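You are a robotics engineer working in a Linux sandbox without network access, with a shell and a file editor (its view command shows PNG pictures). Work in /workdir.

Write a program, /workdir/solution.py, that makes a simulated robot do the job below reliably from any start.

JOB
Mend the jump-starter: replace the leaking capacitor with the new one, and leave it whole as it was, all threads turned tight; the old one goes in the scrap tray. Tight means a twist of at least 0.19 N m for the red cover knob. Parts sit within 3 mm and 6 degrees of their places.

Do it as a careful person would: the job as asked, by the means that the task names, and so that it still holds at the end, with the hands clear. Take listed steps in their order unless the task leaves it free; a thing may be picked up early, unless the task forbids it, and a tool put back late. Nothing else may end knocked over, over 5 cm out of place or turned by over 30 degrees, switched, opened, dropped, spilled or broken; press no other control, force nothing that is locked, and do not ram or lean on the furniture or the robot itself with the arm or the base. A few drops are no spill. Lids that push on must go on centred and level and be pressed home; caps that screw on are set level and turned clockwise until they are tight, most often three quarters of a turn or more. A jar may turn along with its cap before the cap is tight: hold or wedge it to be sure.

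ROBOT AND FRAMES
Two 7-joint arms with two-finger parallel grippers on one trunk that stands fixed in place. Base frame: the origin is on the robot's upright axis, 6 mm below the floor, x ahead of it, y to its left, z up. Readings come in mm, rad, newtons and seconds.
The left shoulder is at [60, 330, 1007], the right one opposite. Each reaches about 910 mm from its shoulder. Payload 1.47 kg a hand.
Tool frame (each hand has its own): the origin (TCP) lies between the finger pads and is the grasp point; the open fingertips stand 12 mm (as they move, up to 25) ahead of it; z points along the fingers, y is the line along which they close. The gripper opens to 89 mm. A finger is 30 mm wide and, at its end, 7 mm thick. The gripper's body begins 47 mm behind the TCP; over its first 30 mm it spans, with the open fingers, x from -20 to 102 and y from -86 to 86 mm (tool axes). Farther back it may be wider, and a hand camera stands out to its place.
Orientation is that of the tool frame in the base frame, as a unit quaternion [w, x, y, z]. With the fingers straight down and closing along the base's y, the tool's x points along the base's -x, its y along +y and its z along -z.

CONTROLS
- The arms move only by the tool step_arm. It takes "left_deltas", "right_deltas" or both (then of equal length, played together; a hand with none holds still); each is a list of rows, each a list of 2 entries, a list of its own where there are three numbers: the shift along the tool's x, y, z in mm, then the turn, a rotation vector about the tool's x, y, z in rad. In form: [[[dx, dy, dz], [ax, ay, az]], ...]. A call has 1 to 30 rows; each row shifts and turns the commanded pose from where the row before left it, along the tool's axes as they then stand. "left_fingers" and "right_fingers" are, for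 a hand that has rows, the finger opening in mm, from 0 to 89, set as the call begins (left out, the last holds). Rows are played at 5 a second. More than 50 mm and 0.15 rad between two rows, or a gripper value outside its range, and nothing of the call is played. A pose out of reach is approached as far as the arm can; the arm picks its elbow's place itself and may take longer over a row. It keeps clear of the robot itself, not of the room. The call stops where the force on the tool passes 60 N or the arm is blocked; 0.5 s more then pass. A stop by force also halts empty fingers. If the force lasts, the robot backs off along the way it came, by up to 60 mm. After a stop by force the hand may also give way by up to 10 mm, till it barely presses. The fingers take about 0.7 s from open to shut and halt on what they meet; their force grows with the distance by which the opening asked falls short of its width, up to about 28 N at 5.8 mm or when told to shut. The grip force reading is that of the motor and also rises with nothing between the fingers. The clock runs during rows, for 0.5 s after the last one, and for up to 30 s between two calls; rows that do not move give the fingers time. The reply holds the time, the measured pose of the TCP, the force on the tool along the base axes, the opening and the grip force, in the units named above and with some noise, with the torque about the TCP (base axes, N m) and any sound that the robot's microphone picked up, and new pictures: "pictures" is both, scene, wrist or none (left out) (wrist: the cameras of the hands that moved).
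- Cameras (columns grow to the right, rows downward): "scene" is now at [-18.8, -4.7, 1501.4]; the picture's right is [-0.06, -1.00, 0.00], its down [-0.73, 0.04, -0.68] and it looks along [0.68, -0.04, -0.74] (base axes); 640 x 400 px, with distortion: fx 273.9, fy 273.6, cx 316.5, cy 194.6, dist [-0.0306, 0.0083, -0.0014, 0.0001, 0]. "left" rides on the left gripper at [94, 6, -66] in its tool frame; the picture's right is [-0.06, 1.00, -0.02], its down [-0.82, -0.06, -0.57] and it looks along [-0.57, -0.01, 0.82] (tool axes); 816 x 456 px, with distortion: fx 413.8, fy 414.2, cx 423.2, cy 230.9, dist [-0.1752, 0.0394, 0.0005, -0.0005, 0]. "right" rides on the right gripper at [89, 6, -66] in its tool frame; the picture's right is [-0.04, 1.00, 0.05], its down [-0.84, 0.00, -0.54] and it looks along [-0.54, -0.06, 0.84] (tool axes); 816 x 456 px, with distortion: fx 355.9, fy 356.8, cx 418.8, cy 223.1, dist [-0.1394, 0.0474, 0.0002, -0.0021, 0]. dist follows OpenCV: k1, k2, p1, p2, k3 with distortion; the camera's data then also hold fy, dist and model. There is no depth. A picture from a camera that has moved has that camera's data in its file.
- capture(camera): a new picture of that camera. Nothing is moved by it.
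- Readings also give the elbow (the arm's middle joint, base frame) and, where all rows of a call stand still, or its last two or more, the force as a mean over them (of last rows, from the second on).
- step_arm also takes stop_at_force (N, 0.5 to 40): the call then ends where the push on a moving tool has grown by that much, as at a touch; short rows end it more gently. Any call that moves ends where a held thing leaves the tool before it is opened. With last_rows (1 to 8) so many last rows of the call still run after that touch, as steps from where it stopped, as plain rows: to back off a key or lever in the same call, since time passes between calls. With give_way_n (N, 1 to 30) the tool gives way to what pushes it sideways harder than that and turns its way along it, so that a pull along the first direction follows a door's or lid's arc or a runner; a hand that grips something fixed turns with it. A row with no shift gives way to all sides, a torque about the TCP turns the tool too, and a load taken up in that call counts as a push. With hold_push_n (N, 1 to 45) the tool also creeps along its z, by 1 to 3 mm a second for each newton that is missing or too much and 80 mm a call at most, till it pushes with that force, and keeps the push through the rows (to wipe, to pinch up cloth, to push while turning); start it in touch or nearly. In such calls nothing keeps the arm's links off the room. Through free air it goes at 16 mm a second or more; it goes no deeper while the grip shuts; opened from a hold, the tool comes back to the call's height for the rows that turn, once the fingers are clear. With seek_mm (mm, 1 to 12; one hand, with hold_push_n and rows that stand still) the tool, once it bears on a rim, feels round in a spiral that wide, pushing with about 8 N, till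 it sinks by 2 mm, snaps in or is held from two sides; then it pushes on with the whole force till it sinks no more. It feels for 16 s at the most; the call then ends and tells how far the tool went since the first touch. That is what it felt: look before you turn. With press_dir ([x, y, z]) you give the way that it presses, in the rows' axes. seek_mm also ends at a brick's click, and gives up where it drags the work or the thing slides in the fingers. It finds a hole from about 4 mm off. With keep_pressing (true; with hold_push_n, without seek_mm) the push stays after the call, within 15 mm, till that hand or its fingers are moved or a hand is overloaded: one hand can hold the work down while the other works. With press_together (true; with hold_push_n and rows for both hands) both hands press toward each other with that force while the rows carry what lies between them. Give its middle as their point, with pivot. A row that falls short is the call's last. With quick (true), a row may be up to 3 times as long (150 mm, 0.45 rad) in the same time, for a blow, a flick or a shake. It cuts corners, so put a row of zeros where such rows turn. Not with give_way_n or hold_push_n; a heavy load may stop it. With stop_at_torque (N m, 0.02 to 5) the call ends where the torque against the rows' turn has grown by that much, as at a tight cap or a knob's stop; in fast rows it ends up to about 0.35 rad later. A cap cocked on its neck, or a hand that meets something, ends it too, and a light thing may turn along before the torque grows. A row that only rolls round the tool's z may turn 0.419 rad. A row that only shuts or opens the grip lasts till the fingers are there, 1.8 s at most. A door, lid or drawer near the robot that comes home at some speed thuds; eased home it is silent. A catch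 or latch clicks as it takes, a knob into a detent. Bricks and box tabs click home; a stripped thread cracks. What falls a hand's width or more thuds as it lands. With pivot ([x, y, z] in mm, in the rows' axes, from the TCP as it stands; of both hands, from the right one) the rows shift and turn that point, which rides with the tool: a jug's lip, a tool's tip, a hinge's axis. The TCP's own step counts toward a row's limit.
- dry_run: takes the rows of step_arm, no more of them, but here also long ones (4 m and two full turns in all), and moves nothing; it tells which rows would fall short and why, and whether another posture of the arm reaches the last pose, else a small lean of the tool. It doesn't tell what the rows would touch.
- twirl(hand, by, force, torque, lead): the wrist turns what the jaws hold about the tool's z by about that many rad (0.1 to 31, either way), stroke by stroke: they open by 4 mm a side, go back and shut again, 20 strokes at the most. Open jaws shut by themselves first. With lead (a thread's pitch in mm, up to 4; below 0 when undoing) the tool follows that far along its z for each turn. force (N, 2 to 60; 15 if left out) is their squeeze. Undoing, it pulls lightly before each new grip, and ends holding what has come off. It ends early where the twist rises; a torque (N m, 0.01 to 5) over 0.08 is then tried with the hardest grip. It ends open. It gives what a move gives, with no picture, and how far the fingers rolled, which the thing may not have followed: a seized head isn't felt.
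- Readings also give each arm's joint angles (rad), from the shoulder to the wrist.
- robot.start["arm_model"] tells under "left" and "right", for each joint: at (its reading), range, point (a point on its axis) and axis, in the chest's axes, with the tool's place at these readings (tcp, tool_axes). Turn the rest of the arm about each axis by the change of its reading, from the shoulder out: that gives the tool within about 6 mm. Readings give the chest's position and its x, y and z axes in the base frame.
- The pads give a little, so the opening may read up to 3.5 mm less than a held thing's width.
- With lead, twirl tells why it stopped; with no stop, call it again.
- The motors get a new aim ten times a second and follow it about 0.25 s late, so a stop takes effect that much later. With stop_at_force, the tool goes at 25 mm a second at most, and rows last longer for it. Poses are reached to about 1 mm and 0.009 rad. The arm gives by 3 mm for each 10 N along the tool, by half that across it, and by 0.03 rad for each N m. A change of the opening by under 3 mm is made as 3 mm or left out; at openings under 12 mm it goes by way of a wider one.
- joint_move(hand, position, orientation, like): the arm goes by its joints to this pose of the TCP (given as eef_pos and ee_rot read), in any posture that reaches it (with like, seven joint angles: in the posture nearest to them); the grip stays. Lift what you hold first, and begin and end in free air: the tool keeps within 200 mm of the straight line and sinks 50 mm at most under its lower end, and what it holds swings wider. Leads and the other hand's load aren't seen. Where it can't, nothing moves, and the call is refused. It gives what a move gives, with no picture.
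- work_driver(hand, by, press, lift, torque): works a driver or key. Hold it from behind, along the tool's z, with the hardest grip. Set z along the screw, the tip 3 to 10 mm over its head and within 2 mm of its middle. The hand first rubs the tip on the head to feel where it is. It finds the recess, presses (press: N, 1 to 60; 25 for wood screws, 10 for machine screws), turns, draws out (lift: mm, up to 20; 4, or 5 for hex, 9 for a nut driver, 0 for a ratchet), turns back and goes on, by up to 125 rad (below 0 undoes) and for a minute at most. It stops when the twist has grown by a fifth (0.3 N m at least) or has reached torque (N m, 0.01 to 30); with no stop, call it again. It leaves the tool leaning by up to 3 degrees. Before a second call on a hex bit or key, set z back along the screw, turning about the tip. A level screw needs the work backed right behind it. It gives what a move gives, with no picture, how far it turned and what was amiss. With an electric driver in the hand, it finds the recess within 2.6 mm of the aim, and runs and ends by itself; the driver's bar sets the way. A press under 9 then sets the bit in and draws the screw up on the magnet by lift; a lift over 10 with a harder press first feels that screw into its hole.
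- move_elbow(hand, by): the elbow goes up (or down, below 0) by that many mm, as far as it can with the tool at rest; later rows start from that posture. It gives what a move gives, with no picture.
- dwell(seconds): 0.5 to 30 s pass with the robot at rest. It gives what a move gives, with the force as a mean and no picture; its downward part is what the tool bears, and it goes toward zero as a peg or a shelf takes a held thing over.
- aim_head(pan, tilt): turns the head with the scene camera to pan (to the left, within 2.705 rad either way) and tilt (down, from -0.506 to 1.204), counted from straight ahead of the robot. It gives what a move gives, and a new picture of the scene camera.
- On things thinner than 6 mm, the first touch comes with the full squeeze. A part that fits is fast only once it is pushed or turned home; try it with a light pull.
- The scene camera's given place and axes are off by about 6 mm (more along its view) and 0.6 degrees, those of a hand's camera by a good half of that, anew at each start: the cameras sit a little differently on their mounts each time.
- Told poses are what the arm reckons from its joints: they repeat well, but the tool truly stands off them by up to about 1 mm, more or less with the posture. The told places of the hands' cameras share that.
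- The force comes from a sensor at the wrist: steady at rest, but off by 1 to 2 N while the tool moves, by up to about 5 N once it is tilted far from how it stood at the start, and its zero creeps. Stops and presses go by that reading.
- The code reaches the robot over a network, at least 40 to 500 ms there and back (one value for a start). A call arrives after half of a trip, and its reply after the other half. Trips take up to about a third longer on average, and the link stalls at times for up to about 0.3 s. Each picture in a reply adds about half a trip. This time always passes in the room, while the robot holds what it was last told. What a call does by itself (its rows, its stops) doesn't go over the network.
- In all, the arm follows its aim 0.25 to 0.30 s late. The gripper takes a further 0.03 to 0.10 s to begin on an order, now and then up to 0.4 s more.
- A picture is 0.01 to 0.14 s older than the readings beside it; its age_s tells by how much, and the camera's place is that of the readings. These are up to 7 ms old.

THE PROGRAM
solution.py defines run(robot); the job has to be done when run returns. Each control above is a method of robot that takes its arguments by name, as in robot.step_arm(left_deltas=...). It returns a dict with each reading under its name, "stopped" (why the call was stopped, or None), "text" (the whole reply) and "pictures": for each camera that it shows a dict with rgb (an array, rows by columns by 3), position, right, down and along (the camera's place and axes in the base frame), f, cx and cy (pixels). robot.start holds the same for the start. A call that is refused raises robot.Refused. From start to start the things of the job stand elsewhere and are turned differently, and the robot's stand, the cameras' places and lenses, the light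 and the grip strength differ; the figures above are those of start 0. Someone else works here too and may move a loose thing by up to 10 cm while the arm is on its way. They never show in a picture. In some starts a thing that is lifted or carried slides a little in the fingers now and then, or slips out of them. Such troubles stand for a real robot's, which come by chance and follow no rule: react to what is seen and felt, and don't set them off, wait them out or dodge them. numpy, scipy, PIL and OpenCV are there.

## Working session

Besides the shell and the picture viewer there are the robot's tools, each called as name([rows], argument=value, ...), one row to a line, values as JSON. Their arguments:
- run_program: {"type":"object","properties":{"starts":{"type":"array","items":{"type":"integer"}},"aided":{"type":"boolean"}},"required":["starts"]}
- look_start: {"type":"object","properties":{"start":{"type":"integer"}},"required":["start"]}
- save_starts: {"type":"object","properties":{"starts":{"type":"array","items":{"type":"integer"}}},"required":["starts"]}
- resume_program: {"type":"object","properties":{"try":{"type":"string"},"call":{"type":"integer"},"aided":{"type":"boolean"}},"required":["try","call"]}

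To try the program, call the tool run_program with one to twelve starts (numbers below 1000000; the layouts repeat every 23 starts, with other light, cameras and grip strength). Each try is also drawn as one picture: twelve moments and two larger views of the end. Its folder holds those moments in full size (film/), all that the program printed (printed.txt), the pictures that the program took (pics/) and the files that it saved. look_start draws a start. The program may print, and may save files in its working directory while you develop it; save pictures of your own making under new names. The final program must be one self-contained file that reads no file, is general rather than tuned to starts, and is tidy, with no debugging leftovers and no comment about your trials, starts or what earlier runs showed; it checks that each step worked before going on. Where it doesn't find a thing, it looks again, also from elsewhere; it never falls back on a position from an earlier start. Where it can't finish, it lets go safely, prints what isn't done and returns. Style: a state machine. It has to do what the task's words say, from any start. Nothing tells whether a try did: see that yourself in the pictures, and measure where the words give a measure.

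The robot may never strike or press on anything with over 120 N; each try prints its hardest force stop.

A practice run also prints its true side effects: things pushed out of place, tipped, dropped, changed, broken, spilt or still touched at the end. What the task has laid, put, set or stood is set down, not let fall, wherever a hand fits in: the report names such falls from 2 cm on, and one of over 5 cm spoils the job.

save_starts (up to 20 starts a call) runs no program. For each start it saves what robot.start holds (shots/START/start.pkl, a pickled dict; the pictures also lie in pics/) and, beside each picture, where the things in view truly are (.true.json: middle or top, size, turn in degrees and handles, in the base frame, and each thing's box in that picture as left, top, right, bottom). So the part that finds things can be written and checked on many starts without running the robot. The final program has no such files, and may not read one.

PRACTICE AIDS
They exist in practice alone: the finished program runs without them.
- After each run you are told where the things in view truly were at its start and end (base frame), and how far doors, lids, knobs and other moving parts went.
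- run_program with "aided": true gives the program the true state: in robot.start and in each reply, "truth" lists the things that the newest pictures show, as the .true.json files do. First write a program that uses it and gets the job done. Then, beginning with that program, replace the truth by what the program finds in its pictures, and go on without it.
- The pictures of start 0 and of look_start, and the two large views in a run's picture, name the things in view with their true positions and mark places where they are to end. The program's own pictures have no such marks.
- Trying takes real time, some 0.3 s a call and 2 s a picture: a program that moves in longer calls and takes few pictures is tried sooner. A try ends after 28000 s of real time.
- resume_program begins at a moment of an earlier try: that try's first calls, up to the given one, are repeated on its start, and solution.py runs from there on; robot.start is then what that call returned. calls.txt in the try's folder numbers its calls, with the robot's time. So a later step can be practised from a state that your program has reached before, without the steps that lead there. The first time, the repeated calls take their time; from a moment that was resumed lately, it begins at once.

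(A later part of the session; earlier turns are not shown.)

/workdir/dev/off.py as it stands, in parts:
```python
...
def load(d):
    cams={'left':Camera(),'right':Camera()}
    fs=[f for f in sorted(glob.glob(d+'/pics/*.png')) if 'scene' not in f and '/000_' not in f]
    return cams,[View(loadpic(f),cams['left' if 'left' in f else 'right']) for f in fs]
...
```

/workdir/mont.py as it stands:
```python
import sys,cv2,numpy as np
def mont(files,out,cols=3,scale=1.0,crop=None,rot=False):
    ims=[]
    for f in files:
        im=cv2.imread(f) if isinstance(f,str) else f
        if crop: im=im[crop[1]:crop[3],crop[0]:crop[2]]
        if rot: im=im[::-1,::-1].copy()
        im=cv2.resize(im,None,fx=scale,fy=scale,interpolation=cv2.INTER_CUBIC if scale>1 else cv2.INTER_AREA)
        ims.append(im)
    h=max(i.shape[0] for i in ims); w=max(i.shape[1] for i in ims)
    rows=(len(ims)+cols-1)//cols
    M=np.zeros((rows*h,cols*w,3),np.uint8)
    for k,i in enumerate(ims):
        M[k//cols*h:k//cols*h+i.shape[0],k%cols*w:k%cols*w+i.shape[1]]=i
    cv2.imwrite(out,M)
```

View /tmp/e.png

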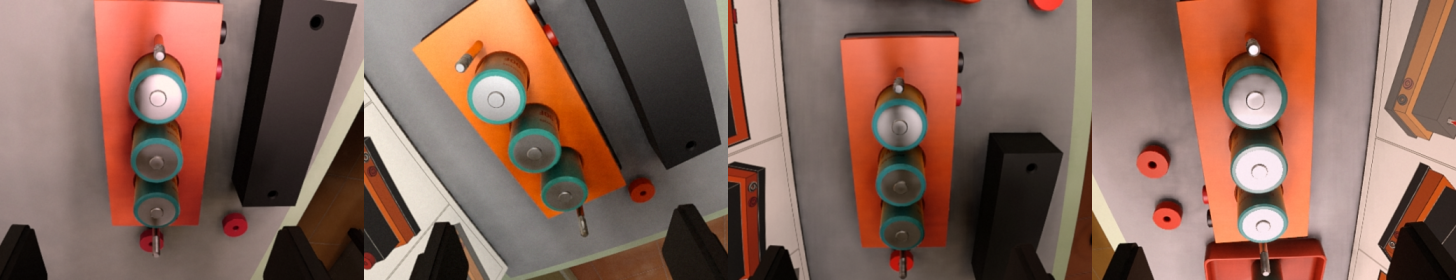

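run_program(starts=[312,313,314,315,316,317,318,319,320,321,322])

```text
start 312: the program ran to its end; ended at 1176 s after 458 calls; force stops 0; side effects: none; picture: runs/035_start312/film.png
truly, at the start (base frame, mm): capacitor middle [716.0, 144.0, 768.0], turned 145.0 degrees; black cover middle [697.0, -42.0, 800.0], turned -92.0 degrees; red cover knob middle [700.0, 28.0, 830.0], turned -92.0 degrees; red cover knob middle [694.0, -113.0, 830.0], turned -92.0 degrees; jump scrap top [650.0, -211.0, 741.0], turned -95.0 degrees; boxed cell middle [554.0, -399.0, 755.0], turned -117.0 degrees; scrap tray middle [650.0, -211.0, 751.0], turned -95.0 degrees; card pack middle [684.0, -392.0, 749.0], turned -133.0 degrees; jump-starter case middle [696.0, -42.0, 785.0], turned -92.0 degrees; shipping label middle [641.0, -523.0, 812.0], turned -95.0 degrees; label feeder middle [674.0, -526.0, 774.0], turned -95.0 degrees
truly, at the end (base frame, mm): black cover middle [698.0, -43.0, 800.0], turned -93.0 degrees; red cover knob middle [701.0, 27.0, 830.0], turned -61.0 degrees; red cover knob middle [694.0, -114.0, 830.0], turned -79.0 degrees; leaking capacitor middle [652.0, -212.0, 772.0], turned -80.0 degrees; jump scrap top [650.0, -211.0, 741.0], turned -95.0 degrees; shipping label middle [641.0, -523.0, 812.0], turned -95.0 degrees; boxed cell middle [554.0, -399.0, 755.0], turned -117.0 degrees; label feeder middle [674.0, -526.0, 774.0], turned -95.0 degrees; card pack middle [684.0, -392.0, 749.0], turned -133.0 degrees; shipping box left bottom flap middle [530.0, -663.0, 745.0], turned to 0.0 degrees (shut 90.0, open 0.0); scrap tray middle [650.0, -211.0, 751.0], turned -95.0 degrees; shipping box front bottom flap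 middle [508.0, -685.0, 739.0], turned to 0.0 degrees (shut 90.0, open 0.0); shipping box left wall middle [595.0, -713.0, 745.0], turned to 2.0 degrees (shut 90.0, open 0.0); shipping box left top flap middle [661.0, -763.0, 745.0], turned to 0.0 degrees (shut 90.0, open 0.0)
truly, parts that move: shipping box left bottom flap turns from 90 (shut) to 0 (open) degrees: 0 at the start, 0 to 0 on the way, 0 at the end; shipping box front bottom flap turns from 90 (shut) to 0 (open) degrees: 0 at the start, 0 to 0 on the way, 0 at the end; shipping box left wall turns from 90 (shut) to 0 (open) degrees: 2 at the start, 2 to 2 on the way, 2 at the end; shipping box left top flap turns from 90 (shut) to 0 (open) degrees: 0 at the start, 0 to 0 on the way, 0 at the end; shipping box front top flap turns from 90 (shut) to 0 (open) degrees: 0 at the start, 0 to 0 on the way, 0 at the end
fit_cover: the cover is not where it was
The right knob is turned to 0.41 N m.
The left knob is turned to 0.39 N m.
The capacitor is replaced, the jump-starter is closed and the old one is in the scrap tray.

start 313: the program ran to its end; ended at 885 s after 415 calls; force stops 0; side effects: none; picture: runs/035_start313/film.png
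truly, at the start (base frame, mm): capacitor middle [733.0, 165.0, 761.0], turned -4.0 degrees; black cover middle [681.0, -24.0, 792.0], turned -80.0 degrees; red cover knob middle [669.0, 44.0, 821.0], turned -80.0 degrees; red cover knob middle [693.0, -91.0, 821.0], turned -80.0 degrees; jump scrap top [674.0, -221.0, 734.0], turned -112.0 degrees; boxed cell middle [572.0, -403.0, 750.0], turned -116.0 degrees; scrap tray middle [674.0, -221.0, 744.0], turned -112.0 degrees; card pack middle [653.0, -349.0, 742.0], turned -70.0 degrees; jump-starter case middle [680.0, -24.0, 777.0], turned -80.0 degrees
truly, at the end (base frame, mm): black cover middle [681.0, -24.0, 792.0], turned -80.0 degrees; red cover knob middle [669.0, 43.0, 821.0], turned 100.0 degrees; red cover knob middle [692.0, -92.0, 821.0], turned 83.0 degrees; leaking capacitor middle [674.0, -220.0, 765.0], turned -113.0 degrees; jump scrap top [674.0, -221.0, 734.0], turned -112.0 degrees; shipping label middle [648.0, -517.0, 805.0], turned -95.0 degrees; boxed cell middle [572.0, -403.0, 750.0], turned -116.0 degrees; label feeder middle [681.0, -520.0, 768.0], turned -95.0 degrees; card pack middle [653.0, -349.0, 742.0], turned -70.0 degrees; scrap tray middle [674.0, -221.0, 744.0], turned -112.0 degrees; shipping box left bottom flap middle [616.0, -678.0, 739.0], turned to 0.0 degrees (shut 90.0, open 0.0); shipping box front bottom flap middle [593.0, -698.0, 732.0], turned to 0.0 degrees (shut 90.0, open 0.0); shipping box left wall middle [678.0, -732.0, 739.0], turned to 2.0 degrees (shut 90.0, open 0.0)
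truly, parts that move: shipping box left bottom flap turns from 90 (shut) to 0 (open) degrees: 0 at the start, 0 to 0 on the way, 0 at the end; shipping box front bottom flap turns from 90 (shut) to 0 (open) degrees: 0 at the start, 0 to 0 on the way, 0 at the end; shipping box left wall turns from 90 (shut) to 0 (open) degrees: 2 at the start, 2 to 2 on the way, 2 at the end
The right knob is turned to 0.35 N m.
The left knob is turned to 0.30 N m.
The capacitor is replaced, the jump-starter is closed and the old one is in the scrap tray.

start 314: the program ran to its end; ended at 876 s after 430 calls; force stops 0; side effects: none; picture: runs/035_start314/film.png
truly, at the start (base frame, mm): capacitor middle [709.0, 239.0, 762.0], turned 38.0 degrees; black cover middle [662.0, 63.0, 793.0], turned -100.0 degrees; red cover knob middle [674.0, 129.0, 821.0], turned -100.0 degrees; red cover knob middle [650.0, -4.0, 821.0], turned -100.0 degrees; jump scrap top [641.0, -124.0, 736.0], turned -67.0 degrees; boxed cell middle [574.0, -337.0, 753.0], turned -119.0 degrees; scrap tray middle [641.0, -124.0, 747.0], turned -67.0 degrees; card pack middle [683.0, -251.0, 744.0], turned -73.0 degrees; jump-starter case middle [661.0, 63.0, 778.0], turned -100.0 degrees; shipping label middle [688.0, -446.0, 807.0], turned -86.0 degrees
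truly, at the end (base frame, mm): black cover middle [662.0, 62.0, 793.0], turned -101.0 degrees; red cover knob middle [674.0, 128.0, 821.0], turned 76.0 degrees; red cover knob middle [648.0, -4.0, 821.0], turned 64.0 degrees; leaking capacitor middle [638.0, -122.0, 766.0], turned 107.0 degrees; jump scrap top [641.0, -124.0, 736.0], turned -67.0 degrees; shipping label middle [688.0, -446.0, 807.0], turned -86.0 degrees; boxed cell middle [574.0, -337.0, 753.0], turned -119.0 degrees; label feeder middle [721.0, -444.0, 769.0], turned -86.0 degrees; shipping box left bottom flap middle [684.0, -599.0, 740.0], turned to 0.0 degrees (shut 90.0, open 0.0); card pack middle [683.0, -251.0, 744.0], turned -73.0 degrees; shipping box front bottom flap middle [666.0, -623.0, 734.0], turned to 0.0 degrees (shut 90.0, open 0.0); shipping box left wall middle [755.0, -640.0, 740.0], turned to 2.0 degrees (shut 90.0, open 0.0); scrap tray middle [641.0, -124.0, 747.0], turned -67.0 degrees; shipping box back bottom flap middle [591.0, -753.0, 743.0], turned to 0.0 degrees (shut 90.0, open 0.0); shipping box right bottom flap middle [580.0, -781.0, 736.0], turned to -0.0 degrees (shut 90.0, open 0.0); shipping box left top flap middle [827.0, -681.0, 740.0], turned to 0.0 degrees (shut 90.0, open 0.0)
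truly, parts that move: shipping box left bottom flap turns from 90 (shut) to 0 (open) degrees: 0 at the start, 0 to 0 on the way, 0 at the end; shipping box front bottom flap turns from 90 (shut) to 0 (open) degrees: 0 at the start, 0 to 0 on the way, 0 at the end; shipping box left wall turns from 90 (shut) to 0 (open) degrees: 2 at the start, 2 to 2 on the way, 2 at the end; shipping box back bottom flap turns from 90 (shut) to 0 (open) degrees: 0 at the start, 0 to 0 on the way, 0 at the end; shipping box right bottom flap turns from 90 (shut) to 0 (open) degrees: -0 at the start, -0 to -0 on the way, -0 at the end; shipping box left top flap turns from 90 (shut) to 0 (open) degrees: 0 at the start, 0 to 0 on the way, 0 at the end
remove_cover: the cover has slipped out of the fingers
The left knob is turned to 0.41 N m.
The right knob is turned to 0.39 N m.
The capacitor is replaced, the jump-starter is closed and the old one is in the scrap tray.

start 315: the program ran to its end; ended at 773 s after 370 calls; force stops 0; side effects: none; picture: runs/035_start315/film.png
truly, at the start (base frame, mm): capacitor middle [559.0, 54.0, 770.0], turned -144.0 degrees; black cover middle [670.0, -12.0, 803.0], turned -78.0 degrees; red cover knob middle [654.0, 59.0, 833.0], turned -78.0 degrees; red cover knob middle [685.0, -82.0, 833.0], turned -78.0 degrees; jump scrap top [648.0, -196.0, 742.0], turned -98.0 degrees; boxed cell middle [553.0, -315.0, 757.0], turned -68.0 degrees; scrap tray middle [648.0, -196.0, 753.0], turned -98.0 degrees
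truly, at the end (base frame, mm): black cover middle [668.0, -13.0, 803.0], turned -79.0 degrees; red cover knob middle [654.0, 58.0, 833.0], turned 35.0 degrees; red cover knob middle [682.0, -84.0, 833.0], turned 32.0 degrees; leaking capacitor middle [648.0, -195.0, 774.0], turned -98.0 degrees; jump scrap top [648.0, -196.0, 742.0], turned -98.0 degrees; shipping label middle [667.0, -504.0, 813.0], turned -90.0 degrees; boxed cell middle [553.0, -315.0, 757.0], turned -68.0 degrees; label feeder middle [700.0, -504.0, 775.0], turned -90.0 degrees; card pack middle [689.0, -328.0, 750.0], turned -56.0 degrees; shipping box left bottom flap middle [669.0, -652.0, 746.0], turned to 0.0 degrees (shut 90.0, open 0.0); scrap tray middle [648.0, -196.0, 753.0], turned -98.0 degrees; shipping box front bottom flap middle [647.0, -672.0, 740.0], turned to 0.0 degrees (shut 90.0, open 0.0); shipping box left wall middle [732.0, -706.0, 746.0], turned to 2.0 degrees (shut 90.0, open 0.0); shipping box back bottom flap middle [548.0, -785.0, 749.0], turned to 0.0 degrees (shut 90.0, open 0.0)
truly, parts that move: shipping box left bottom flap turns from 90 (shut) to 0 (open) degrees: 0 at the start, 0 to 0 on the way, 0 at the end; shipping box front bottom flap turns from 90 (shut) to 0 (open) degrees: 0 at the start, 0 to 0 on the way, 0 at the end; shipping box left wall turns from 90 (shut) to 0 (open) degrees: 2 at the start, 2 to 2 on the way, 2 at the end; shipping box back bottom flap turns from 90 (shut) to 0 (open) degrees: 0 at the start, 0 to 0 on the way, 0 at the end; shipping box right bottom flap turns from 90 (shut) to 0 (open) degrees: -0 at the start, -0 to -0 on the way, -0 at the end
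The right knob is turned to 0.44 N m.
The left knob is turned to 0.49 N m.
The capacitor is replaced, the jump-starter is closed and the old one is in the scrap tray.

start 316: the program ran to its end; ended at 1354 s after 552 calls; force stops 0; side effects: none; picture: runs/035_start316/film.png
truly, at the start (base frame, mm): capacitor middle [586.0, 105.0, 780.0], turned 139.0 degrees; black cover middle [713.0, 121.0, 813.0], turned -93.0 degrees; red cover knob middle [717.0, 195.0, 844.0], turned -93.0 degrees; red cover knob middle [709.0, 47.0, 844.0], turned -93.0 degrees; jump scrap top [717.0, -70.0, 751.0], turned -79.0 degrees; boxed cell middle [658.0, -219.0, 787.0], turned -93.0 degrees
truly, at the end (base frame, mm): black cover middle [713.0, 121.0, 813.0], turned -94.0 degrees; red cover knob middle [717.0, 194.0, 844.0], turned 40.0 degrees; red cover knob middle [706.0, 47.0, 844.0], turned 44.0 degrees; leaking capacitor middle [721.0, -71.0, 784.0], turned -46.0 degrees; jump scrap top [717.0, -70.0, 751.0], turned -79.0 degrees; shipping label middle [753.0, -400.0, 822.0], turned -84.0 degrees; boxed cell middle [658.0, -219.0, 787.0], turned -93.0 degrees; label feeder middle [785.0, -396.0, 785.0], turned -84.0 degrees; shipping box left bottom flap middle [680.0, -630.0, 755.0], turned to 0.0 degrees (shut 90.0, open 0.0); shipping box left wall middle [752.0, -591.0, 755.0], turned to 2.0 degrees (shut 90.0, open 0.0); shipping box front bottom flap middle [691.0, -659.0, 749.0], turned to 0.0 degrees (shut 90.0, open 0.0); card pack middle [759.0, -236.0, 758.0], turned -84.0 degrees; shipping box middle [767.0, -617.0, 749.0], turned -61.0 degrees; shipping box left top flap middle [825.0, -551.0, 755.0], turned to 0.0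 degrees (shut 90.0, open 0.0); jump-starter case middle [711.0, 121.0, 797.0], turned -94.0 degrees
truly, parts that move: shipping box left bottom flap turns from 90 (shut) to 0 (open) degrees: 0 at the start, 0 to 0 on the way, 0 at the end; shipping box left wall turns from 90 (shut) to 0 (open) degrees: 2 at the start, 2 to 2 on the way, 2 at the end; shipping box front bottom flap turns from 90 (shut) to 0 (open) degrees: 0 at the start, 0 to 0 on the way, 0 at the end; shipping box left top flap turns from 90 (shut) to 0 (open) degrees: 0 at the start, 0 to 0 on the way, 0 at the end; shipping box front top flap turns from 90 (shut) to 0 (open) degrees: 0 at the start, 0 to 0 on the way, 0 at the end
remove_knob: the left knob has slipped out of the fingers
fit_capacitor: the new capacitor has slipped out of the fingers
fit_cover: the cover has slipped out of the fingers
The left knob is turned to 0.39 N m.
The right knob is turned to 0.39 N m.
The capacitor is replaced, the jump-starter is closed and the old one is in the scrap tray.

start 317: the program ran to its end; ended at 774 s after 368 calls; force stops 0; side effects: none; picture: runs/035_start317/film.png
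truly, at the start (base frame, mm): capacitor middle [564.0, 39.0, 780.0], turned 143.0 degrees; black cover middle [692.0, 97.0, 815.0], turned -96.0 degrees; red cover knob middle [700.0, 173.0, 847.0], turned -96.0 degrees; red cover knob middle [684.0, 22.0, 847.0], turned -96.0 degrees; jump scrap top [667.0, -120.0, 750.0], turned -74.0 degrees; boxed cell middle [572.0, -254.0, 786.0], turned 70.0 degrees; scrap tray middle [667.0, -120.0, 760.0], turned -74.0 degrees; card pack middle [667.0, -255.0, 759.0], turned -99.0 degrees; jump-starter case middle [691.0, 98.0, 798.0], turned -96.0 degrees; shipping label middle [671.0, -411.0, 821.0], turned -89.0 degrees
truly, at the end (base frame, mm): black cover middle [692.0, 97.0, 815.0], turned -96.0 degrees; red cover knob middle [699.0, 173.0, 847.0], turned -82.0 degrees; red cover knob middle [683.0, 22.0, 847.0], turned -88.0 degrees; leaking capacitor middle [669.0, -118.0, 784.0], turned -36.0 degrees; jump scrap top [667.0, -120.0, 750.0], turned -74.0 degrees; shipping label middle [671.0, -411.0, 821.0], turned -89.0 degrees; label feeder middle [704.0, -411.0, 784.0], turned -89.0 degrees; boxed cell middle [572.0, -254.0, 786.0], turned 70.0 degrees; shipping box left bottom flap middle [556.0, -565.0, 755.0], turned to 0.0 degrees (shut 90.0, open 0.0); shipping box left wall middle [637.0, -580.0, 755.0], turned to 2.0 degrees (shut 90.0, open 0.0); shipping box front bottom flap middle [547.0, -594.0, 748.0], turned to 0.0 degrees (shut 90.0, open 0.0); card pack middle [667.0, -255.0, 759.0], turned -99.0 degrees; shipping box middle [632.0, -610.0, 748.0], turned -101.0 degrees; shipping box left top flap middle [719.0, -595.0, 755.0], turned to 0.0 degrees (shut 90.0, open 0.0); shipping box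 front top flap middle [717.0, -625.0, 748.0], turned to 0.0 degrees (shut 90.0, open 0.0); shipping box back bottom flap middle [520.0, -741.0, 757.0], turned to 0.0 degrees (shut 90.0, open 0.0)
truly, parts that move: shipping box left bottom flap turns from 90 (shut) to 0 (open) degrees: 0 at the start, 0 to 0 on the way, 0 at the end; shipping box left wall turns from 90 (shut) to 0 (open) degrees: 2 at the start, 2 to 2 on the way, 2 at the end; shipping box front bottom flap turns from 90 (shut) to 0 (open) degrees: 0 at the start, 0 to 0 on the way, 0 at the end; shipping box left top flap turns from 90 (shut) to 0 (open) degrees: 0 at the start, 0 to 0 on the way, 0 at the end; shipping box front top flap turns from 90 (shut) to 0 (open) degrees: 0 at the start, 0 to 0 on the way, 0 at the end; shipping box back bottom flap turns from 90 (shut) to 0 (open) degrees: 0 at the start, 0 to 0 on the way, 0 at the end
The left knob is turned to 0.41 N m.
The right knob is turned to 0.40 N m.
The capacitor is replaced, the jump-starter is closed and the old one is in the scrap tray.

start 318: the program ran to its end; ended at 924 s after 456 calls; force stops 0; side effects: none; picture: runs/035_start318/film.png
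truly, at the start (base frame, mm): capacitor middle [607.0, 80.0, 779.0], turned -96.0 degrees; black cover middle [689.0, 136.0, 809.0], turned -93.0 degrees; red cover knob middle [693.0, 202.0, 837.0], turned -93.0 degrees; red cover knob middle [686.0, 69.0, 837.0], turned -93.0 degrees; jump scrap top [677.0, -83.0, 753.0], turned -79.0 degrees; boxed cell middle [588.0, -211.0, 768.0], turned -92.0 degrees; scrap tray middle [677.0, -83.0, 764.0], turned -79.0 degrees; card pack middle [728.0, -243.0, 760.0], turned -50.0 degrees; jump-starter case middle [688.0, 136.0, 795.0], turned -93.0 degrees; shipping label middle [716.0, -380.0, 824.0], turned -84.0 degrees
truly, at the end (base frame, mm): black cover middle [689.0, 136.0, 809.0], turned -94.0 degrees; red cover knob middle [693.0, 203.0, 837.0], turned 8.0 degrees; red cover knob middle [685.0, 70.0, 837.0], turned 0.0 degrees; leaking capacitor middle [680.0, -82.0, 783.0], turned -70.0 degrees; jump scrap top [677.0, -83.0, 753.0], turned -79.0 degrees; shipping label middle [716.0, -380.0, 824.0], turned -84.0 degrees; shipping box left bottom flap middle [652.0, -507.0, 758.0], turned to 0.0 degrees (shut 90.0, open 0.0); shipping box front bottom flap middle [630.0, -528.0, 751.0], turned to 0.0 degrees (shut 90.0, open 0.0); label feeder middle [749.0, -376.0, 787.0], turned -84.0 degrees; shipping box left wall middle [715.0, -561.0, 758.0], turned to 2.0 degrees (shut 90.0, open 0.0); shipping box back bottom flap middle [532.0, -642.0, 760.0], turned to 0.0 degrees (shut 90.0, open 0.0); boxed cell middle [588.0, -211.0, 768.0], turned -92.0 degrees; shipping box right bottom flap middle [516.0, -667.0, 754.0], turned to -0.0 degrees (shut 90.0, open 0.0); card pack middle [728.0, -243.0, 760.0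], turned -50.0 degrees; shipping box back wall middle [598.0, -698.0, 760.0], turned to 178.0 degrees (shut 90.0, open 0.0); shipping box left top flap middle [778.0, -614.0, 758.0], turned to 0.0 degrees (shut 90.0, open 0.0)
truly, parts that move: shipping box left bottom flap turns from 90 (shut) to 0 (open) degrees: 0 at the start, 0 to 0 on the way, 0 at the end; shipping box front bottom flap turns from 90 (shut) to 0 (open) degrees: 0 at the start, 0 to 0 on the way, 0 at the end; shipping box left wall turns from 90 (shut) to 0 (open) degrees: 2 at the start, 2 to 2 on the way, 2 at the end; shipping box back bottom flap turns from 90 (shut) to 0 (open) degrees: 0 at the start, 0 to 0 on the way, 0 at the end; shipping box right bottom flap turns from 90 (shut) to 0 (open) degrees: -0 at the start, -0 to -0 on the way, -0 at the end; shipping box back wall turns from 90 (shut) to 0 (open) degrees: 178 at the start, 178 to 178 on the way, 178 at the end; shipping box left top flap turns from 90 (shut) to 0 (open) degrees: 0 at the start, 0 to 0 on the way, 0 at the end
fit_capacitor: the new capacitor has slipped out of the fingers
fit_cover: the cover has slipped out of the fingers
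The left knob is turned to 0.32 N m.
The right knob is turned to 0.32 N m.
The capacitor is replaced, the jump-starter is closed and the old one is in the scrap tray.

start 319: the program ran to its end; ended at 811 s after 418 calls; force stops 0; side effects: none; picture: runs/035_start319/film.png
truly, at the start (base frame, mm): capacitor middle [553.0, 125.0, 775.0], turned 20.0 degrees; black cover middle [693.0, 158.0, 811.0], turned -90.0 degrees; red cover knob middle [693.0, 236.0, 843.0], turned -90.0 degrees; red cover knob middle [692.0, 81.0, 843.0], turned -90.0 degrees; jump scrap top [667.0, -47.0, 745.0], turned -87.0 degrees; boxed cell middle [583.0, -204.0, 759.0], turned -103.0 degrees; scrap tray middle [667.0, -47.0, 755.0], turned -87.0 degrees; card pack middle [669.0, -195.0, 753.0], turned -99.0 degrees; shipping label middle [703.0, -363.0, 816.0], turned -87.0 degrees; jump-starter case middle [692.0, 158.0, 793.0], turned -90.0 degrees; label feeder middle [735.0, -361.0, 778.0], turned -87.0 degrees
truly, at the end (base frame, mm): black cover middle [691.0, 157.0, 811.0], turned -92.0 degrees; red cover knob middle [693.0, 235.0, 843.0], turned 99.0 degrees; red cover knob middle [689.0, 80.0, 843.0], turned -28.0 degrees; leaking capacitor middle [666.0, -45.0, 779.0], turned 93.0 degrees; jump scrap top [667.0, -47.0, 745.0], turned -87.0 degrees; shipping label middle [703.0, -363.0, 816.0], turned -87.0 degrees; label feeder middle [735.0, -361.0, 778.0], turned -87.0 degrees; shipping box left bottom flap middle [664.0, -573.0, 749.0], turned to 0.0 degrees (shut 90.0, open 0.0); shipping box front bottom flap middle [669.0, -603.0, 743.0], turned to 0.0 degrees (shut 90.0, open 0.0); boxed cell middle [583.0, -204.0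, 759.0], turned -103.0 degrees; shipping box left wall middle [744.0, -550.0, 749.0], turned to 2.0 degrees (shut 90.0, open 0.0); shipping box middle [752.0, -579.0, 743.0], turned -74.0 degrees; card pack middle [669.0, -195.0, 753.0], turned -99.0 degrees; shipping box left top flap middle [823.0, -527.0, 749.0], turned to 0.0 degrees (shut 90.0, open 0.0); jump-starter case middle [690.0, 158.0, 793.0], turned -91.0 degrees; shipping box front top flap middle [835.0, -555.0, 743.0], turned to 0.0 degrees (shut 90.0, open 0.0)
truly, parts that move: shipping box left bottom flap turns from 90 (shut) to 0 (open) degrees: 0 at the start, 0 to 0 on the way, 0 at the end; shipping box front bottom flap turns from 90 (shut) to 0 (open) degrees: 0 at the start, 0 to 0 on the way, 0 at the end; shipping box left wall turns from 90 (shut) to 0 (open) degrees: 2 at the start, 2 to 2 on the way, 2 at the end; shipping box left top flap turns from 90 (shut) to 0 (open) degrees: 0 at the start, 0 to 0 on the way, 0 at the end; shipping box back bottom flap turns from 90 (shut) to 0 (open) degrees: 0 at the start, 0 to 0 on the way, 0 at the end; shipping box front top flap turns from 90 (shut) to 0 (open) degrees: 0 at the start, 0 to 0 on the way, 0 at the end
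fit_knob: the left knob has slipped out of the fingers
fit_knob: the left knob is not where it was
The left knob is turned to 0.42 N m.
The right knob is turned to 0.44 N m.
The capacitor is replaced, the jump-starter is closed and the old one is in the scrap tray.

start 320: the program ran to its end; ended at 843 s after 416 calls; force stops 0; side effects: none; picture: runs/035_start320/film.png
truly, at the start (base frame, mm): capacitor middle [551.0, 212.0, 776.0], turned 26.0 degrees; black cover middle [666.0, 186.0, 808.0], turned -81.0 degrees; red cover knob middle [655.0, 255.0, 837.0], turned -81.0 degrees; red cover knob middle [677.0, 117.0, 837.0], turned -81.0 degrees; jump scrap top [653.0, 9.0, 749.0], turned -88.0 degrees; scrap tray middle [653.0, 9.0, 760.0], turned -88.0 degrees; boxed cell middle [591.0, -242.0, 766.0], turned -82.0 degrees; jump-starter case middle [665.0, 186.0, 793.0], turned -81.0 degrees
truly, at the end (base frame, mm): black cover middle [667.0, 182.0, 808.0], turned -80.0 degrees; red cover knob middle [655.0, 252.0, 837.0], turned 131.0 degrees; red cover knob middle [678.0, 114.0, 837.0], turned 86.0 degrees; leaking capacitor middle [657.0, 11.0, 780.0], turned 92.0 degrees; jump scrap top [653.0, 9.0, 749.0], turned -88.0 degrees; shipping box left bottom flap middle [651.0, -455.0, 754.0], turned to 0.0 degrees (shut 90.0, open 0.0); shipping box front bottom flap middle [637.0, -482.0, 747.0], turned to 0.0 degrees (shut 90.0, open 0.0); shipping label middle [711.0, -302.0, 820.0], turned -84.0 degrees; boxed cell middle [591.0, -242.0, 766.0], turned -82.0 degrees; shipping box left wall middle [729.0, -484.0, 754.0], turned to 2.0 degrees (shut 90.0, open 0.0); shipping box back bottom flap middle [585.0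, -622.0, 756.0], turned to 0.0 degrees (shut 90.0, open 0.0); label feeder middle [744.0, -299.0, 783.0], turned -84.0 degrees; shipping box right bottom flap middle [578.0, -652.0, 750.0], turned to -0.0 degrees (shut 90.0, open 0.0); shipping box back wall middle [666.0, -653.0, 756.0], turned to 178.0 degrees (shut 90.0, open 0.0); shipping box left top flap middle [806.0, -513.0, 754.0], turned to 0.0 degrees (shut 90.0, open 0.0); jump-starter case middle [665.0, 183.0, 793.0], turned -80.0 degrees
truly, parts that move: shipping box left bottom flap turns from 90 (shut) to 0 (open) degrees: 0 at the start, 0 to 0 on the way, 0 at the end; shipping box front bottom flap turns from 90 (shut) to 0 (open) degrees: 0 at the start, 0 to 0 on the way, 0 at the end; shipping box left wall turns from 90 (shut) to 0 (open) degrees: 2 at the start, 2 to 2 on the way, 2 at the end; shipping box back bottom flap turns from 90 (shut) to 0 (open) degrees: 0 at the start, 0 to 0 on the way, 0 at the end; shipping box right bottom flap turns from 90 (shut) to 0 (open) degrees: -0 at the start, -0 to -0 on the way, -0 at the end; shipping box back wall turns from 90 (shut) to 0 (open) degrees: 178 at the start, 178 to 178 on the way, 178 at the end; shipping box left top flap turns from 90 (shut) to 0 (open) degrees: 0 at the start, 0 to 0 on the way, 0 at the end
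The left knob is turned to 0.30 N m.
The right knob is turned to 0.32 N m.
The capacitor is replaced, the jump-starter is closed and the old one is in the scrap tray.

start 321: the program ran to its end; ended at 842 s after 379 calls; force stops 0; side effects: none; picture: runs/035_start321/film.png
truly, at the start (base frame, mm): capacitor middle [687.0, 97.0, 783.0], turned 125.0 degrees; black cover middle [661.0, -42.0, 818.0], turned -89.0 degrees; red cover knob middle [659.0, 34.0, 850.0], turned -89.0 degrees; red cover knob middle [663.0, -118.0, 850.0], turned -89.0 degrees; jump scrap top [631.0, -257.0, 753.0], turned -103.0 degrees; scrap tray middle [631.0, -257.0, 763.0], turned -103.0 degrees; boxed cell middle [522.0, -430.0, 767.0], turned -84.0 degrees; jump-starter case middle [660.0, -42.0, 801.0], turned -89.0 degrees; card pack middle [665.0, -386.0, 761.0], turned -73.0 degrees
truly, at the end (base frame, mm): black cover middle [662.0, -42.0, 818.0], turned -89.0 degrees; red cover knob middle [659.0, 35.0, 850.0], turned 91.0 degrees; red cover knob middle [663.0, -118.0, 850.0], turned 71.0 degrees; leaking capacitor middle [634.0, -256.0, 787.0], turned -127.0 degrees; jump scrap top [631.0, -257.0, 753.0], turned -103.0 degrees; shipping label middle [618.0, -544.0, 825.0], turned -95.0 degrees; boxed cell middle [522.0, -430.0, 767.0], turned -84.0 degrees; label feeder middle [651.0, -547.0, 787.0], turned -95.0 degrees; card pack middle [665.0, -386.0, 761.0], turned -73.0 degrees; scrap tray middle [631.0, -257.0, 763.0], turned -103.0 degrees; shipping box left wall middle [641.0, -738.0, 758.0], turned to 2.0 degrees (shut 90.0, open 0.0); shipping box left bottom flap middle [559.0, -752.0, 758.0], turned to 0.0 degrees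 (shut 90.0, open 0.0); leaflet middle [838.0, -176.0, 882.0], turned -95.0 degrees; shipping box left top flap middle [722.0, -723.0, 758.0], turned to 0.0 degrees (shut 90.0, open 0.0); shipping box front bottom flap middle [561.0, -782.0, 751.0], turned to 0.0 degrees (shut 90.0, open 0.0)
truly, parts that move: shipping box left wall turns from 90 (shut) to 0 (open) degrees: 2 at the start, 2 to 2 on the way, 2 at the end; shipping box left bottom flap turns from 90 (shut) to 0 (open) degrees: 0 at the start, 0 to 0 on the way, 0 at the end; shipping box left top flap turns from 90 (shut) to 0 (open) degrees: 0 at the start, 0 to 0 on the way, 0 at the end; shipping box front bottom flap turns from 90 (shut) to 0 (open) degrees: 0 at the start, 0 to 0 on the way, 0 at the end; shipping box front top flap turns from 90 (shut) to 0 (open) degrees: 0 at the start, 0 to 0 on the way, 0 at the end
The right knob is turned to 0.45 N m.
The left knob is turned to 0.41 N m.
The capacitor is replaced, the jump-starter is closed and the old one is in the scrap tray.

start 322: the program ran to its end; ended at 1089 s after 443 calls; force stops 0; side effects: none; picture: runs/035_start322/film.png
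truly, at the start (base frame, mm): capacitor middle [600.0, 201.0, 776.0], turned 130.0 degrees; black cover middle [708.0, 67.0, 807.0], turned -99.0 degrees; red cover knob middle [719.0, 134.0, 836.0], turned -99.0 degrees; red cover knob middle [698.0, -1.0, 836.0], turned -99.0 degrees; jump scrap top [695.0, -126.0, 750.0], turned -77.0 degrees; scrap tray middle [695.0, -126.0, 760.0], turned -77.0 degrees; boxed cell middle [641.0, -345.0, 766.0], turned -117.0 degrees; card pack middle [729.0, -243.0, 757.0], turned -54.0 degrees; jump-starter case middle [707.0, 67.0, 792.0], turned -99.0 degrees
truly, at the end (base frame, mm): black cover middle [709.0, 67.0, 807.0], turned -100.0 degrees; red cover knob middle [720.0, 134.0, 836.0], turned -46.0 degrees; red cover knob middle [697.0, -1.0, 836.0], turned -53.0 degrees; leaking capacitor middle [698.0, -126.0, 780.0], turned 110.0 degrees; jump scrap top [695.0, -126.0, 750.0], turned -77.0 degrees; boxed cell middle [641.0, -345.0, 766.0], turned -117.0 degrees; shipping label middle [756.0, -420.0, 821.0], turned -85.0 degrees; label feeder middle [789.0, -417.0, 784.0], turned -85.0 degrees; card pack middle [729.0, -243.0, 757.0], turned -54.0 degrees; shipping box left bottom flap middle [668.0, -667.0, 754.0], turned to 0.0 degrees (shut 90.0, open 0.0); shipping box left wall middle [741.0, -630.0, 754.0], turned to 2.0 degrees (shut 90.0, open 0.0); shipping box front bottom flap middle [678.0, -696.0, 748.0], turned to 0.0 degrees (shut 90.0, open 0.0); shipping box left top flap middle [815.0, -593.0, 754.0], turned to 0.0 degrees (shut 90.0, open 0.0); shipping box middle [755.0, -657.0, 748.0], turned -63.0 degrees; scrap tray middle [695.0, -126.0, 760.0], turned -77.0 degrees; shipping box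 front top flap middle [832.0, -618.0, 748.0], turned to 0.0 degrees (shut 90.0, open 0.0)
truly, parts that move: shipping box left bottom flap turns from 90 (shut) to 0 (open) degrees: 0 at the start, 0 to 0 on the way, 0 at the end; shipping box left wall turns from 90 (shut) to 0 (open) degrees: 2 at the start, 2 to 2 on the way, 2 at the end; shipping box front bottom flap turns from 90 (shut) to 0 (open) degrees: 0 at the start, 0 to 0 on the way, 0 at the end; shipping box left top flap turns from 90 (shut) to 0 (open) degrees: 0 at the start, 0 to 0 on the way, 0 at the end; shipping box front top flap turns from 90 (shut) to 0 (open) degrees: 0 at the start, 0 to 0 on the way, 0 at the end
scrap_capacitor: the leaking capacitor is not where it was
The left knob is turned to 0.39 N m.
The right knob is turned to 0.40 N m.
The capacitor is replaced, the jump-starter is closed and the old one is in the scrap tray.
```

```bash
cd /workdir && python3 - <<'EOF'
import glob,sys,cv2,numpy as np
from scipy import ndimage
sys.path.insert(0,'/workdir')
from mont import mont
fs=[];es=[]
for s in range(312,323):
    p=[f for f in sorted(glob.glob(f'runs/035_start{s}/pics/*.png')) if 'scene' not in f]
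    pick=None
    for f in p:
        b,g,r=cv2.GaussianBlur(cv2.imread(f),(0,0),1).astype(float).transpose(2,0,1)
        m=((g-r)/((g+r)/2+10)>0.2)&(b>0.65*g)&(b<1.3*g)
        holes=ndimage.binary_fill_holes(m)&~m
        l,n=ndimage.label(holes)
        if (np.bincount(l.ravel())[1:]>1200).sum()>=3: pick=f
    print(s,pick); fs.append(pick or p[-1]); es.append(p[-1])
mont(fs,'/tmp/a.png',6,0.55,crop=(160,0,680,420))
mont(es,'/tmp/e.png',4,0.5,rot=True)
EOF
```

```text
312 runs/035_start312/pics/306_right.png
313 runs/035_start313/pics/255_left.png
314 runs/035_start314/pics/283_left.png
315 runs/035_start315/pics/239_right.png
316 runs/035_start316/pics/316_left.png
317 runs/035_start317/pics/200_left.png
318 runs/035_start318/pics/282_left.png
319 None
320 runs/035_start320/pics/255_left.png
321 runs/035_start321/pics/250_left.png
322 runs/035_start322/pics/294_left.png
```

View /tmp/a.png

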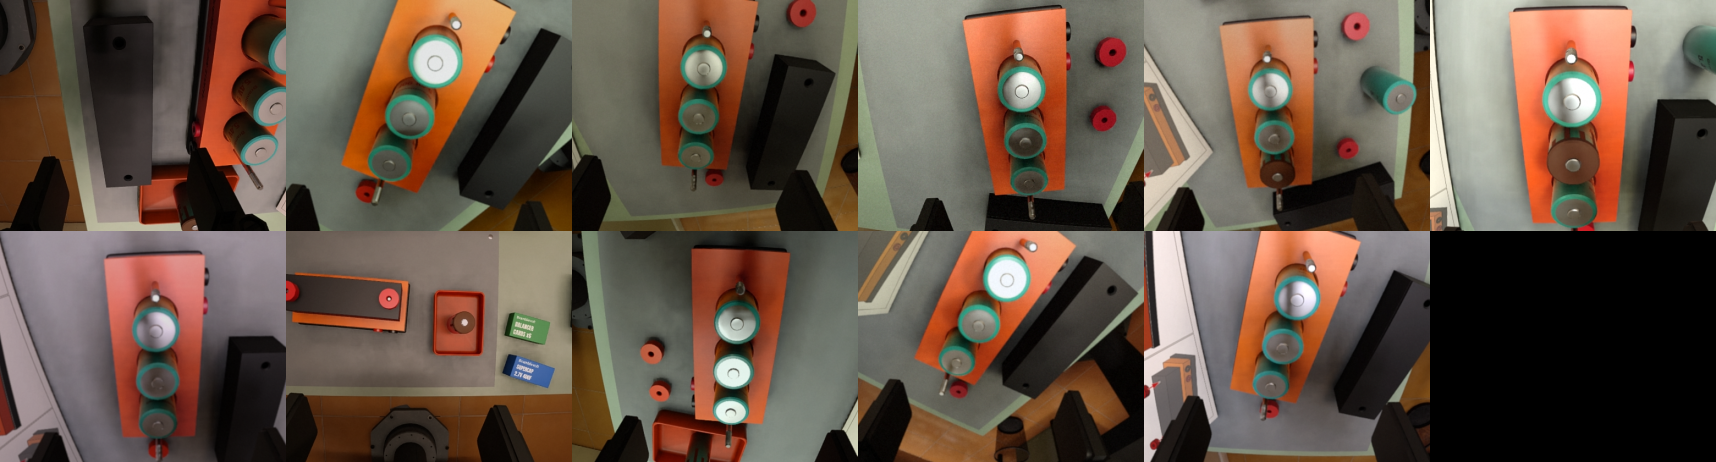

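View /tmp/e.png

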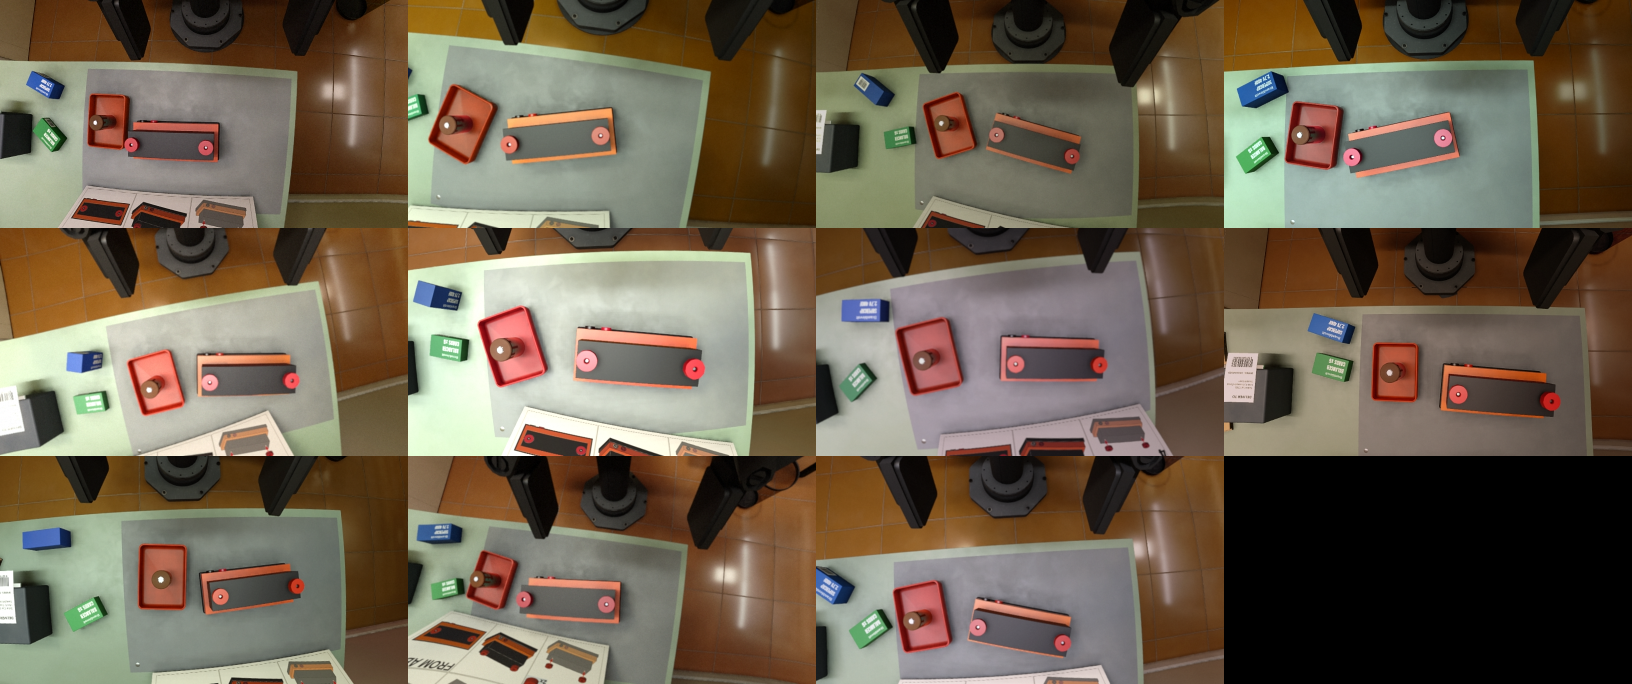

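```bash
cd /workdir && cat > dev/strip.py <<'EOF'
import glob,sys,cv2,numpy as np
sys.path.insert(0,'/workdir')
from mont import mont
ims=[]
out,cols,scale=sys.argv[1],int(sys.argv[2]),float(sys.argv[3])
for a in sys.argv[4:]:
    s,lo,hi=map(int,a.split(':'))
    for f in sorted(glob.glob(f'runs/03[45]_start{s}/pics/*.png')):
        n=int(f.split('/')[-1].split('_')[0])
        if 'scene' not in f and lo<=n<=hi:
            im=cv2.imread(f); cv2.putText(im,f'{s}/{n}',(10,50),0,1.8,(0,255,255),4); ims.append(im)
print(len(ims)); mont(ims,out,cols,scale)
EOF
python3 dev/strip.py /tmp/a.png 6 0.37 316:330:490 317:225:250 319:225:260
```

```text
43
```

View /tmp/a.png

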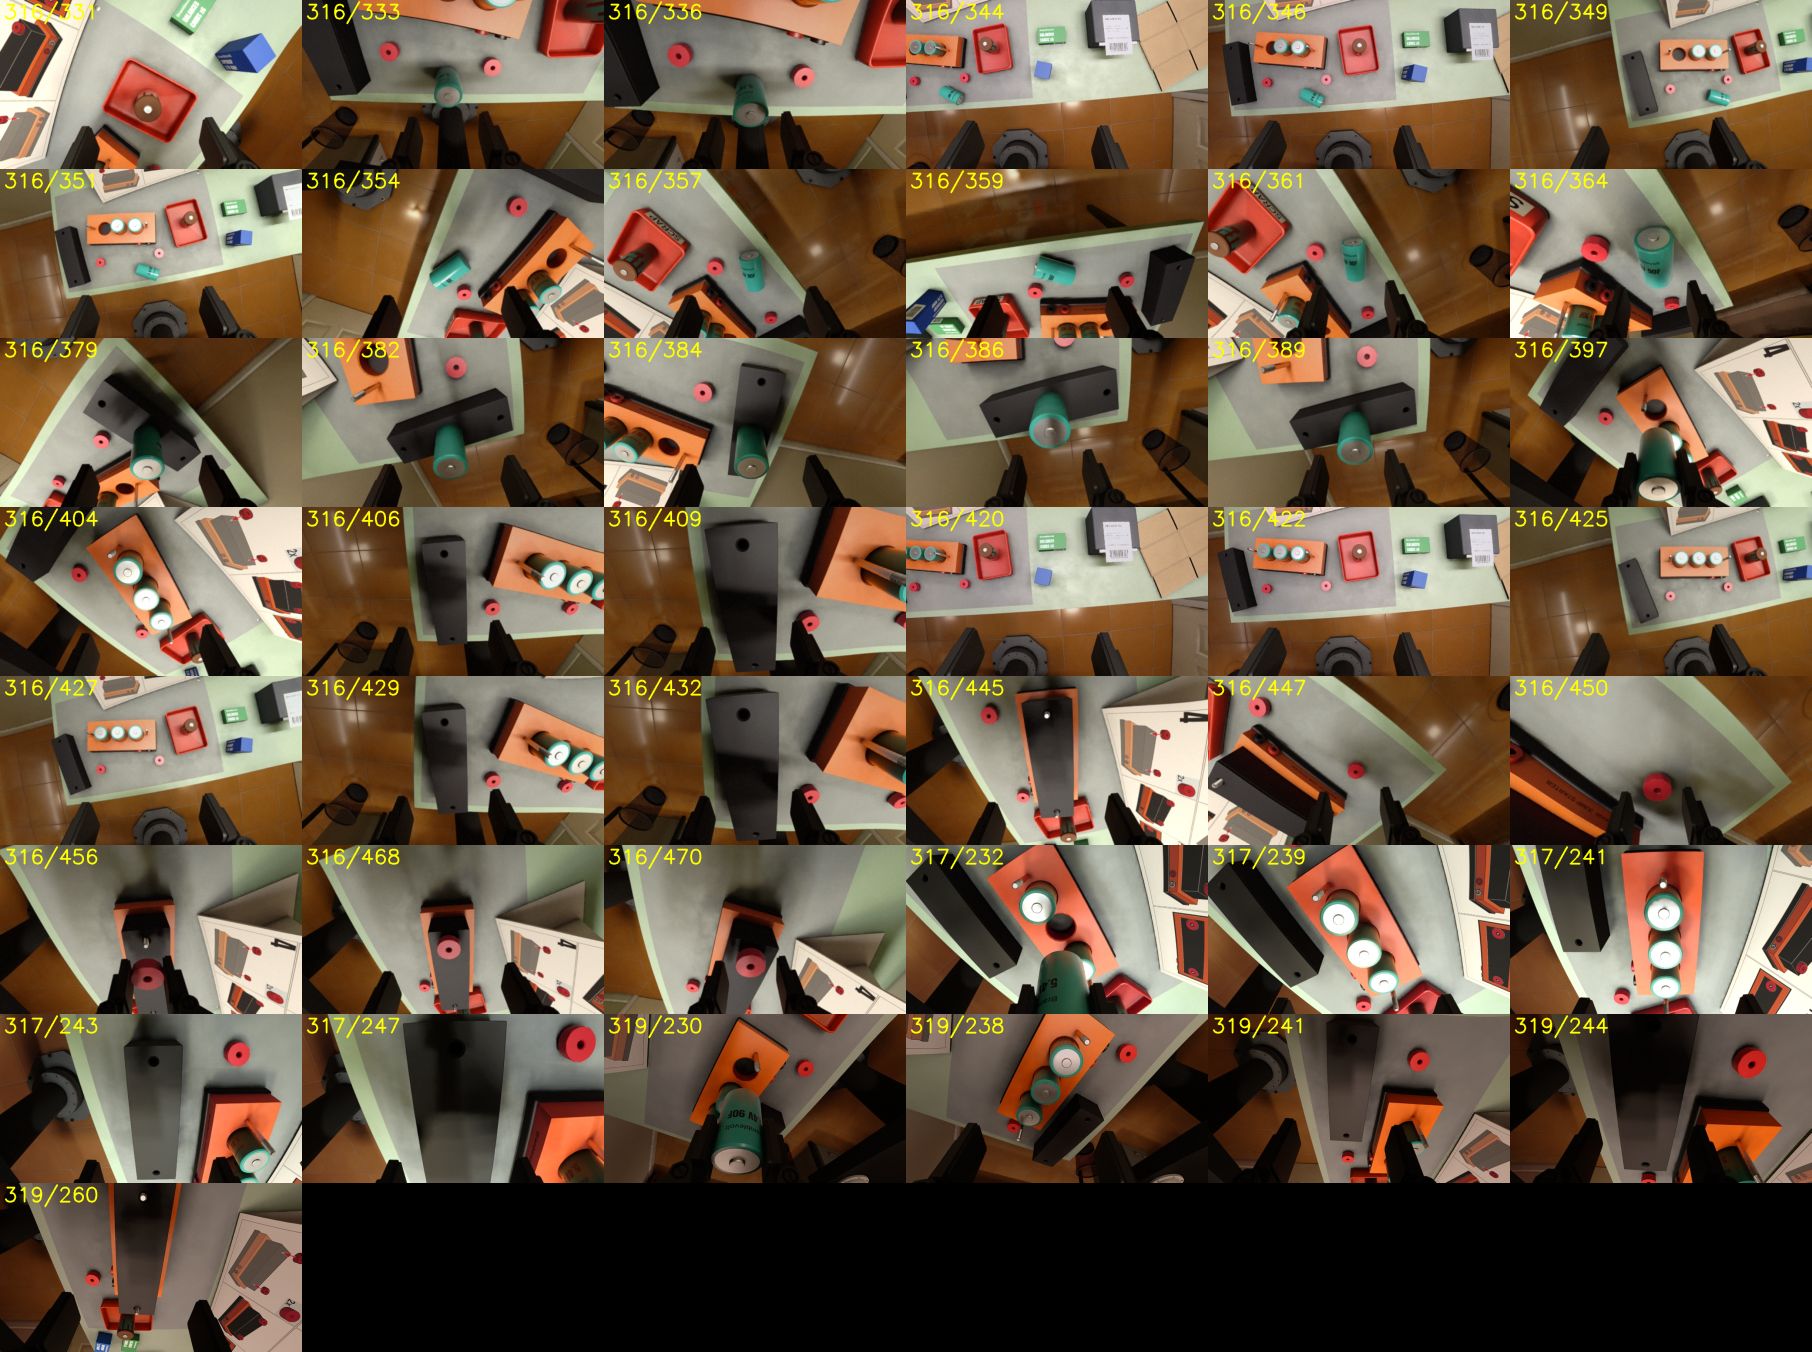

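```bash
cd /workdir && cmp solution.py runs/035_start322/solution.py && cmp solution.py runs/034_start300/solution.py && echo same; grep -nE "truth|open\(|pickle|json|import os|debug|TODO" solution.py; python3 - <<'EOF'
import glob,json,sys,cv2,numpy as np
sys.path.insert(0,'/workdir')
from mont import mont
ims=[]
for s in (304,305,312,319,322):
    p=[f for f in sorted(glob.glob(f'runs/03[45]_start{s}/pics/*.png')) if 'scene' not in f and '/000_' not in f]
    pos=[np.array(json.load(open(f[:-3]+'json'))['position']) for f in p]
    ov=[i for i in range(12,len(p)-5) if np.linalg.norm(pos[i]-pos[0])<8]
    print(s,[p[i][-14:] for i in ov])
    i=ov[-1]
    for k in (3,i-2,i-1,i+3):
        im=cv2.imread(p[k]); cv2.putText(im,f"{s}/{p[k].split('/')[-1][:3]}",(10,50),0,1.6,(0,255,255),4); ims.append(im)
mont(ims,'/tmp/a.png',4,0.5)
EOF
```

```text
same
304 ['/256_right.png']
305 ['/351_right.png']
312 ['/295_right.png']
319 ['/275_right.png', '/300_right.png']
322 ['/265_right.png']
```

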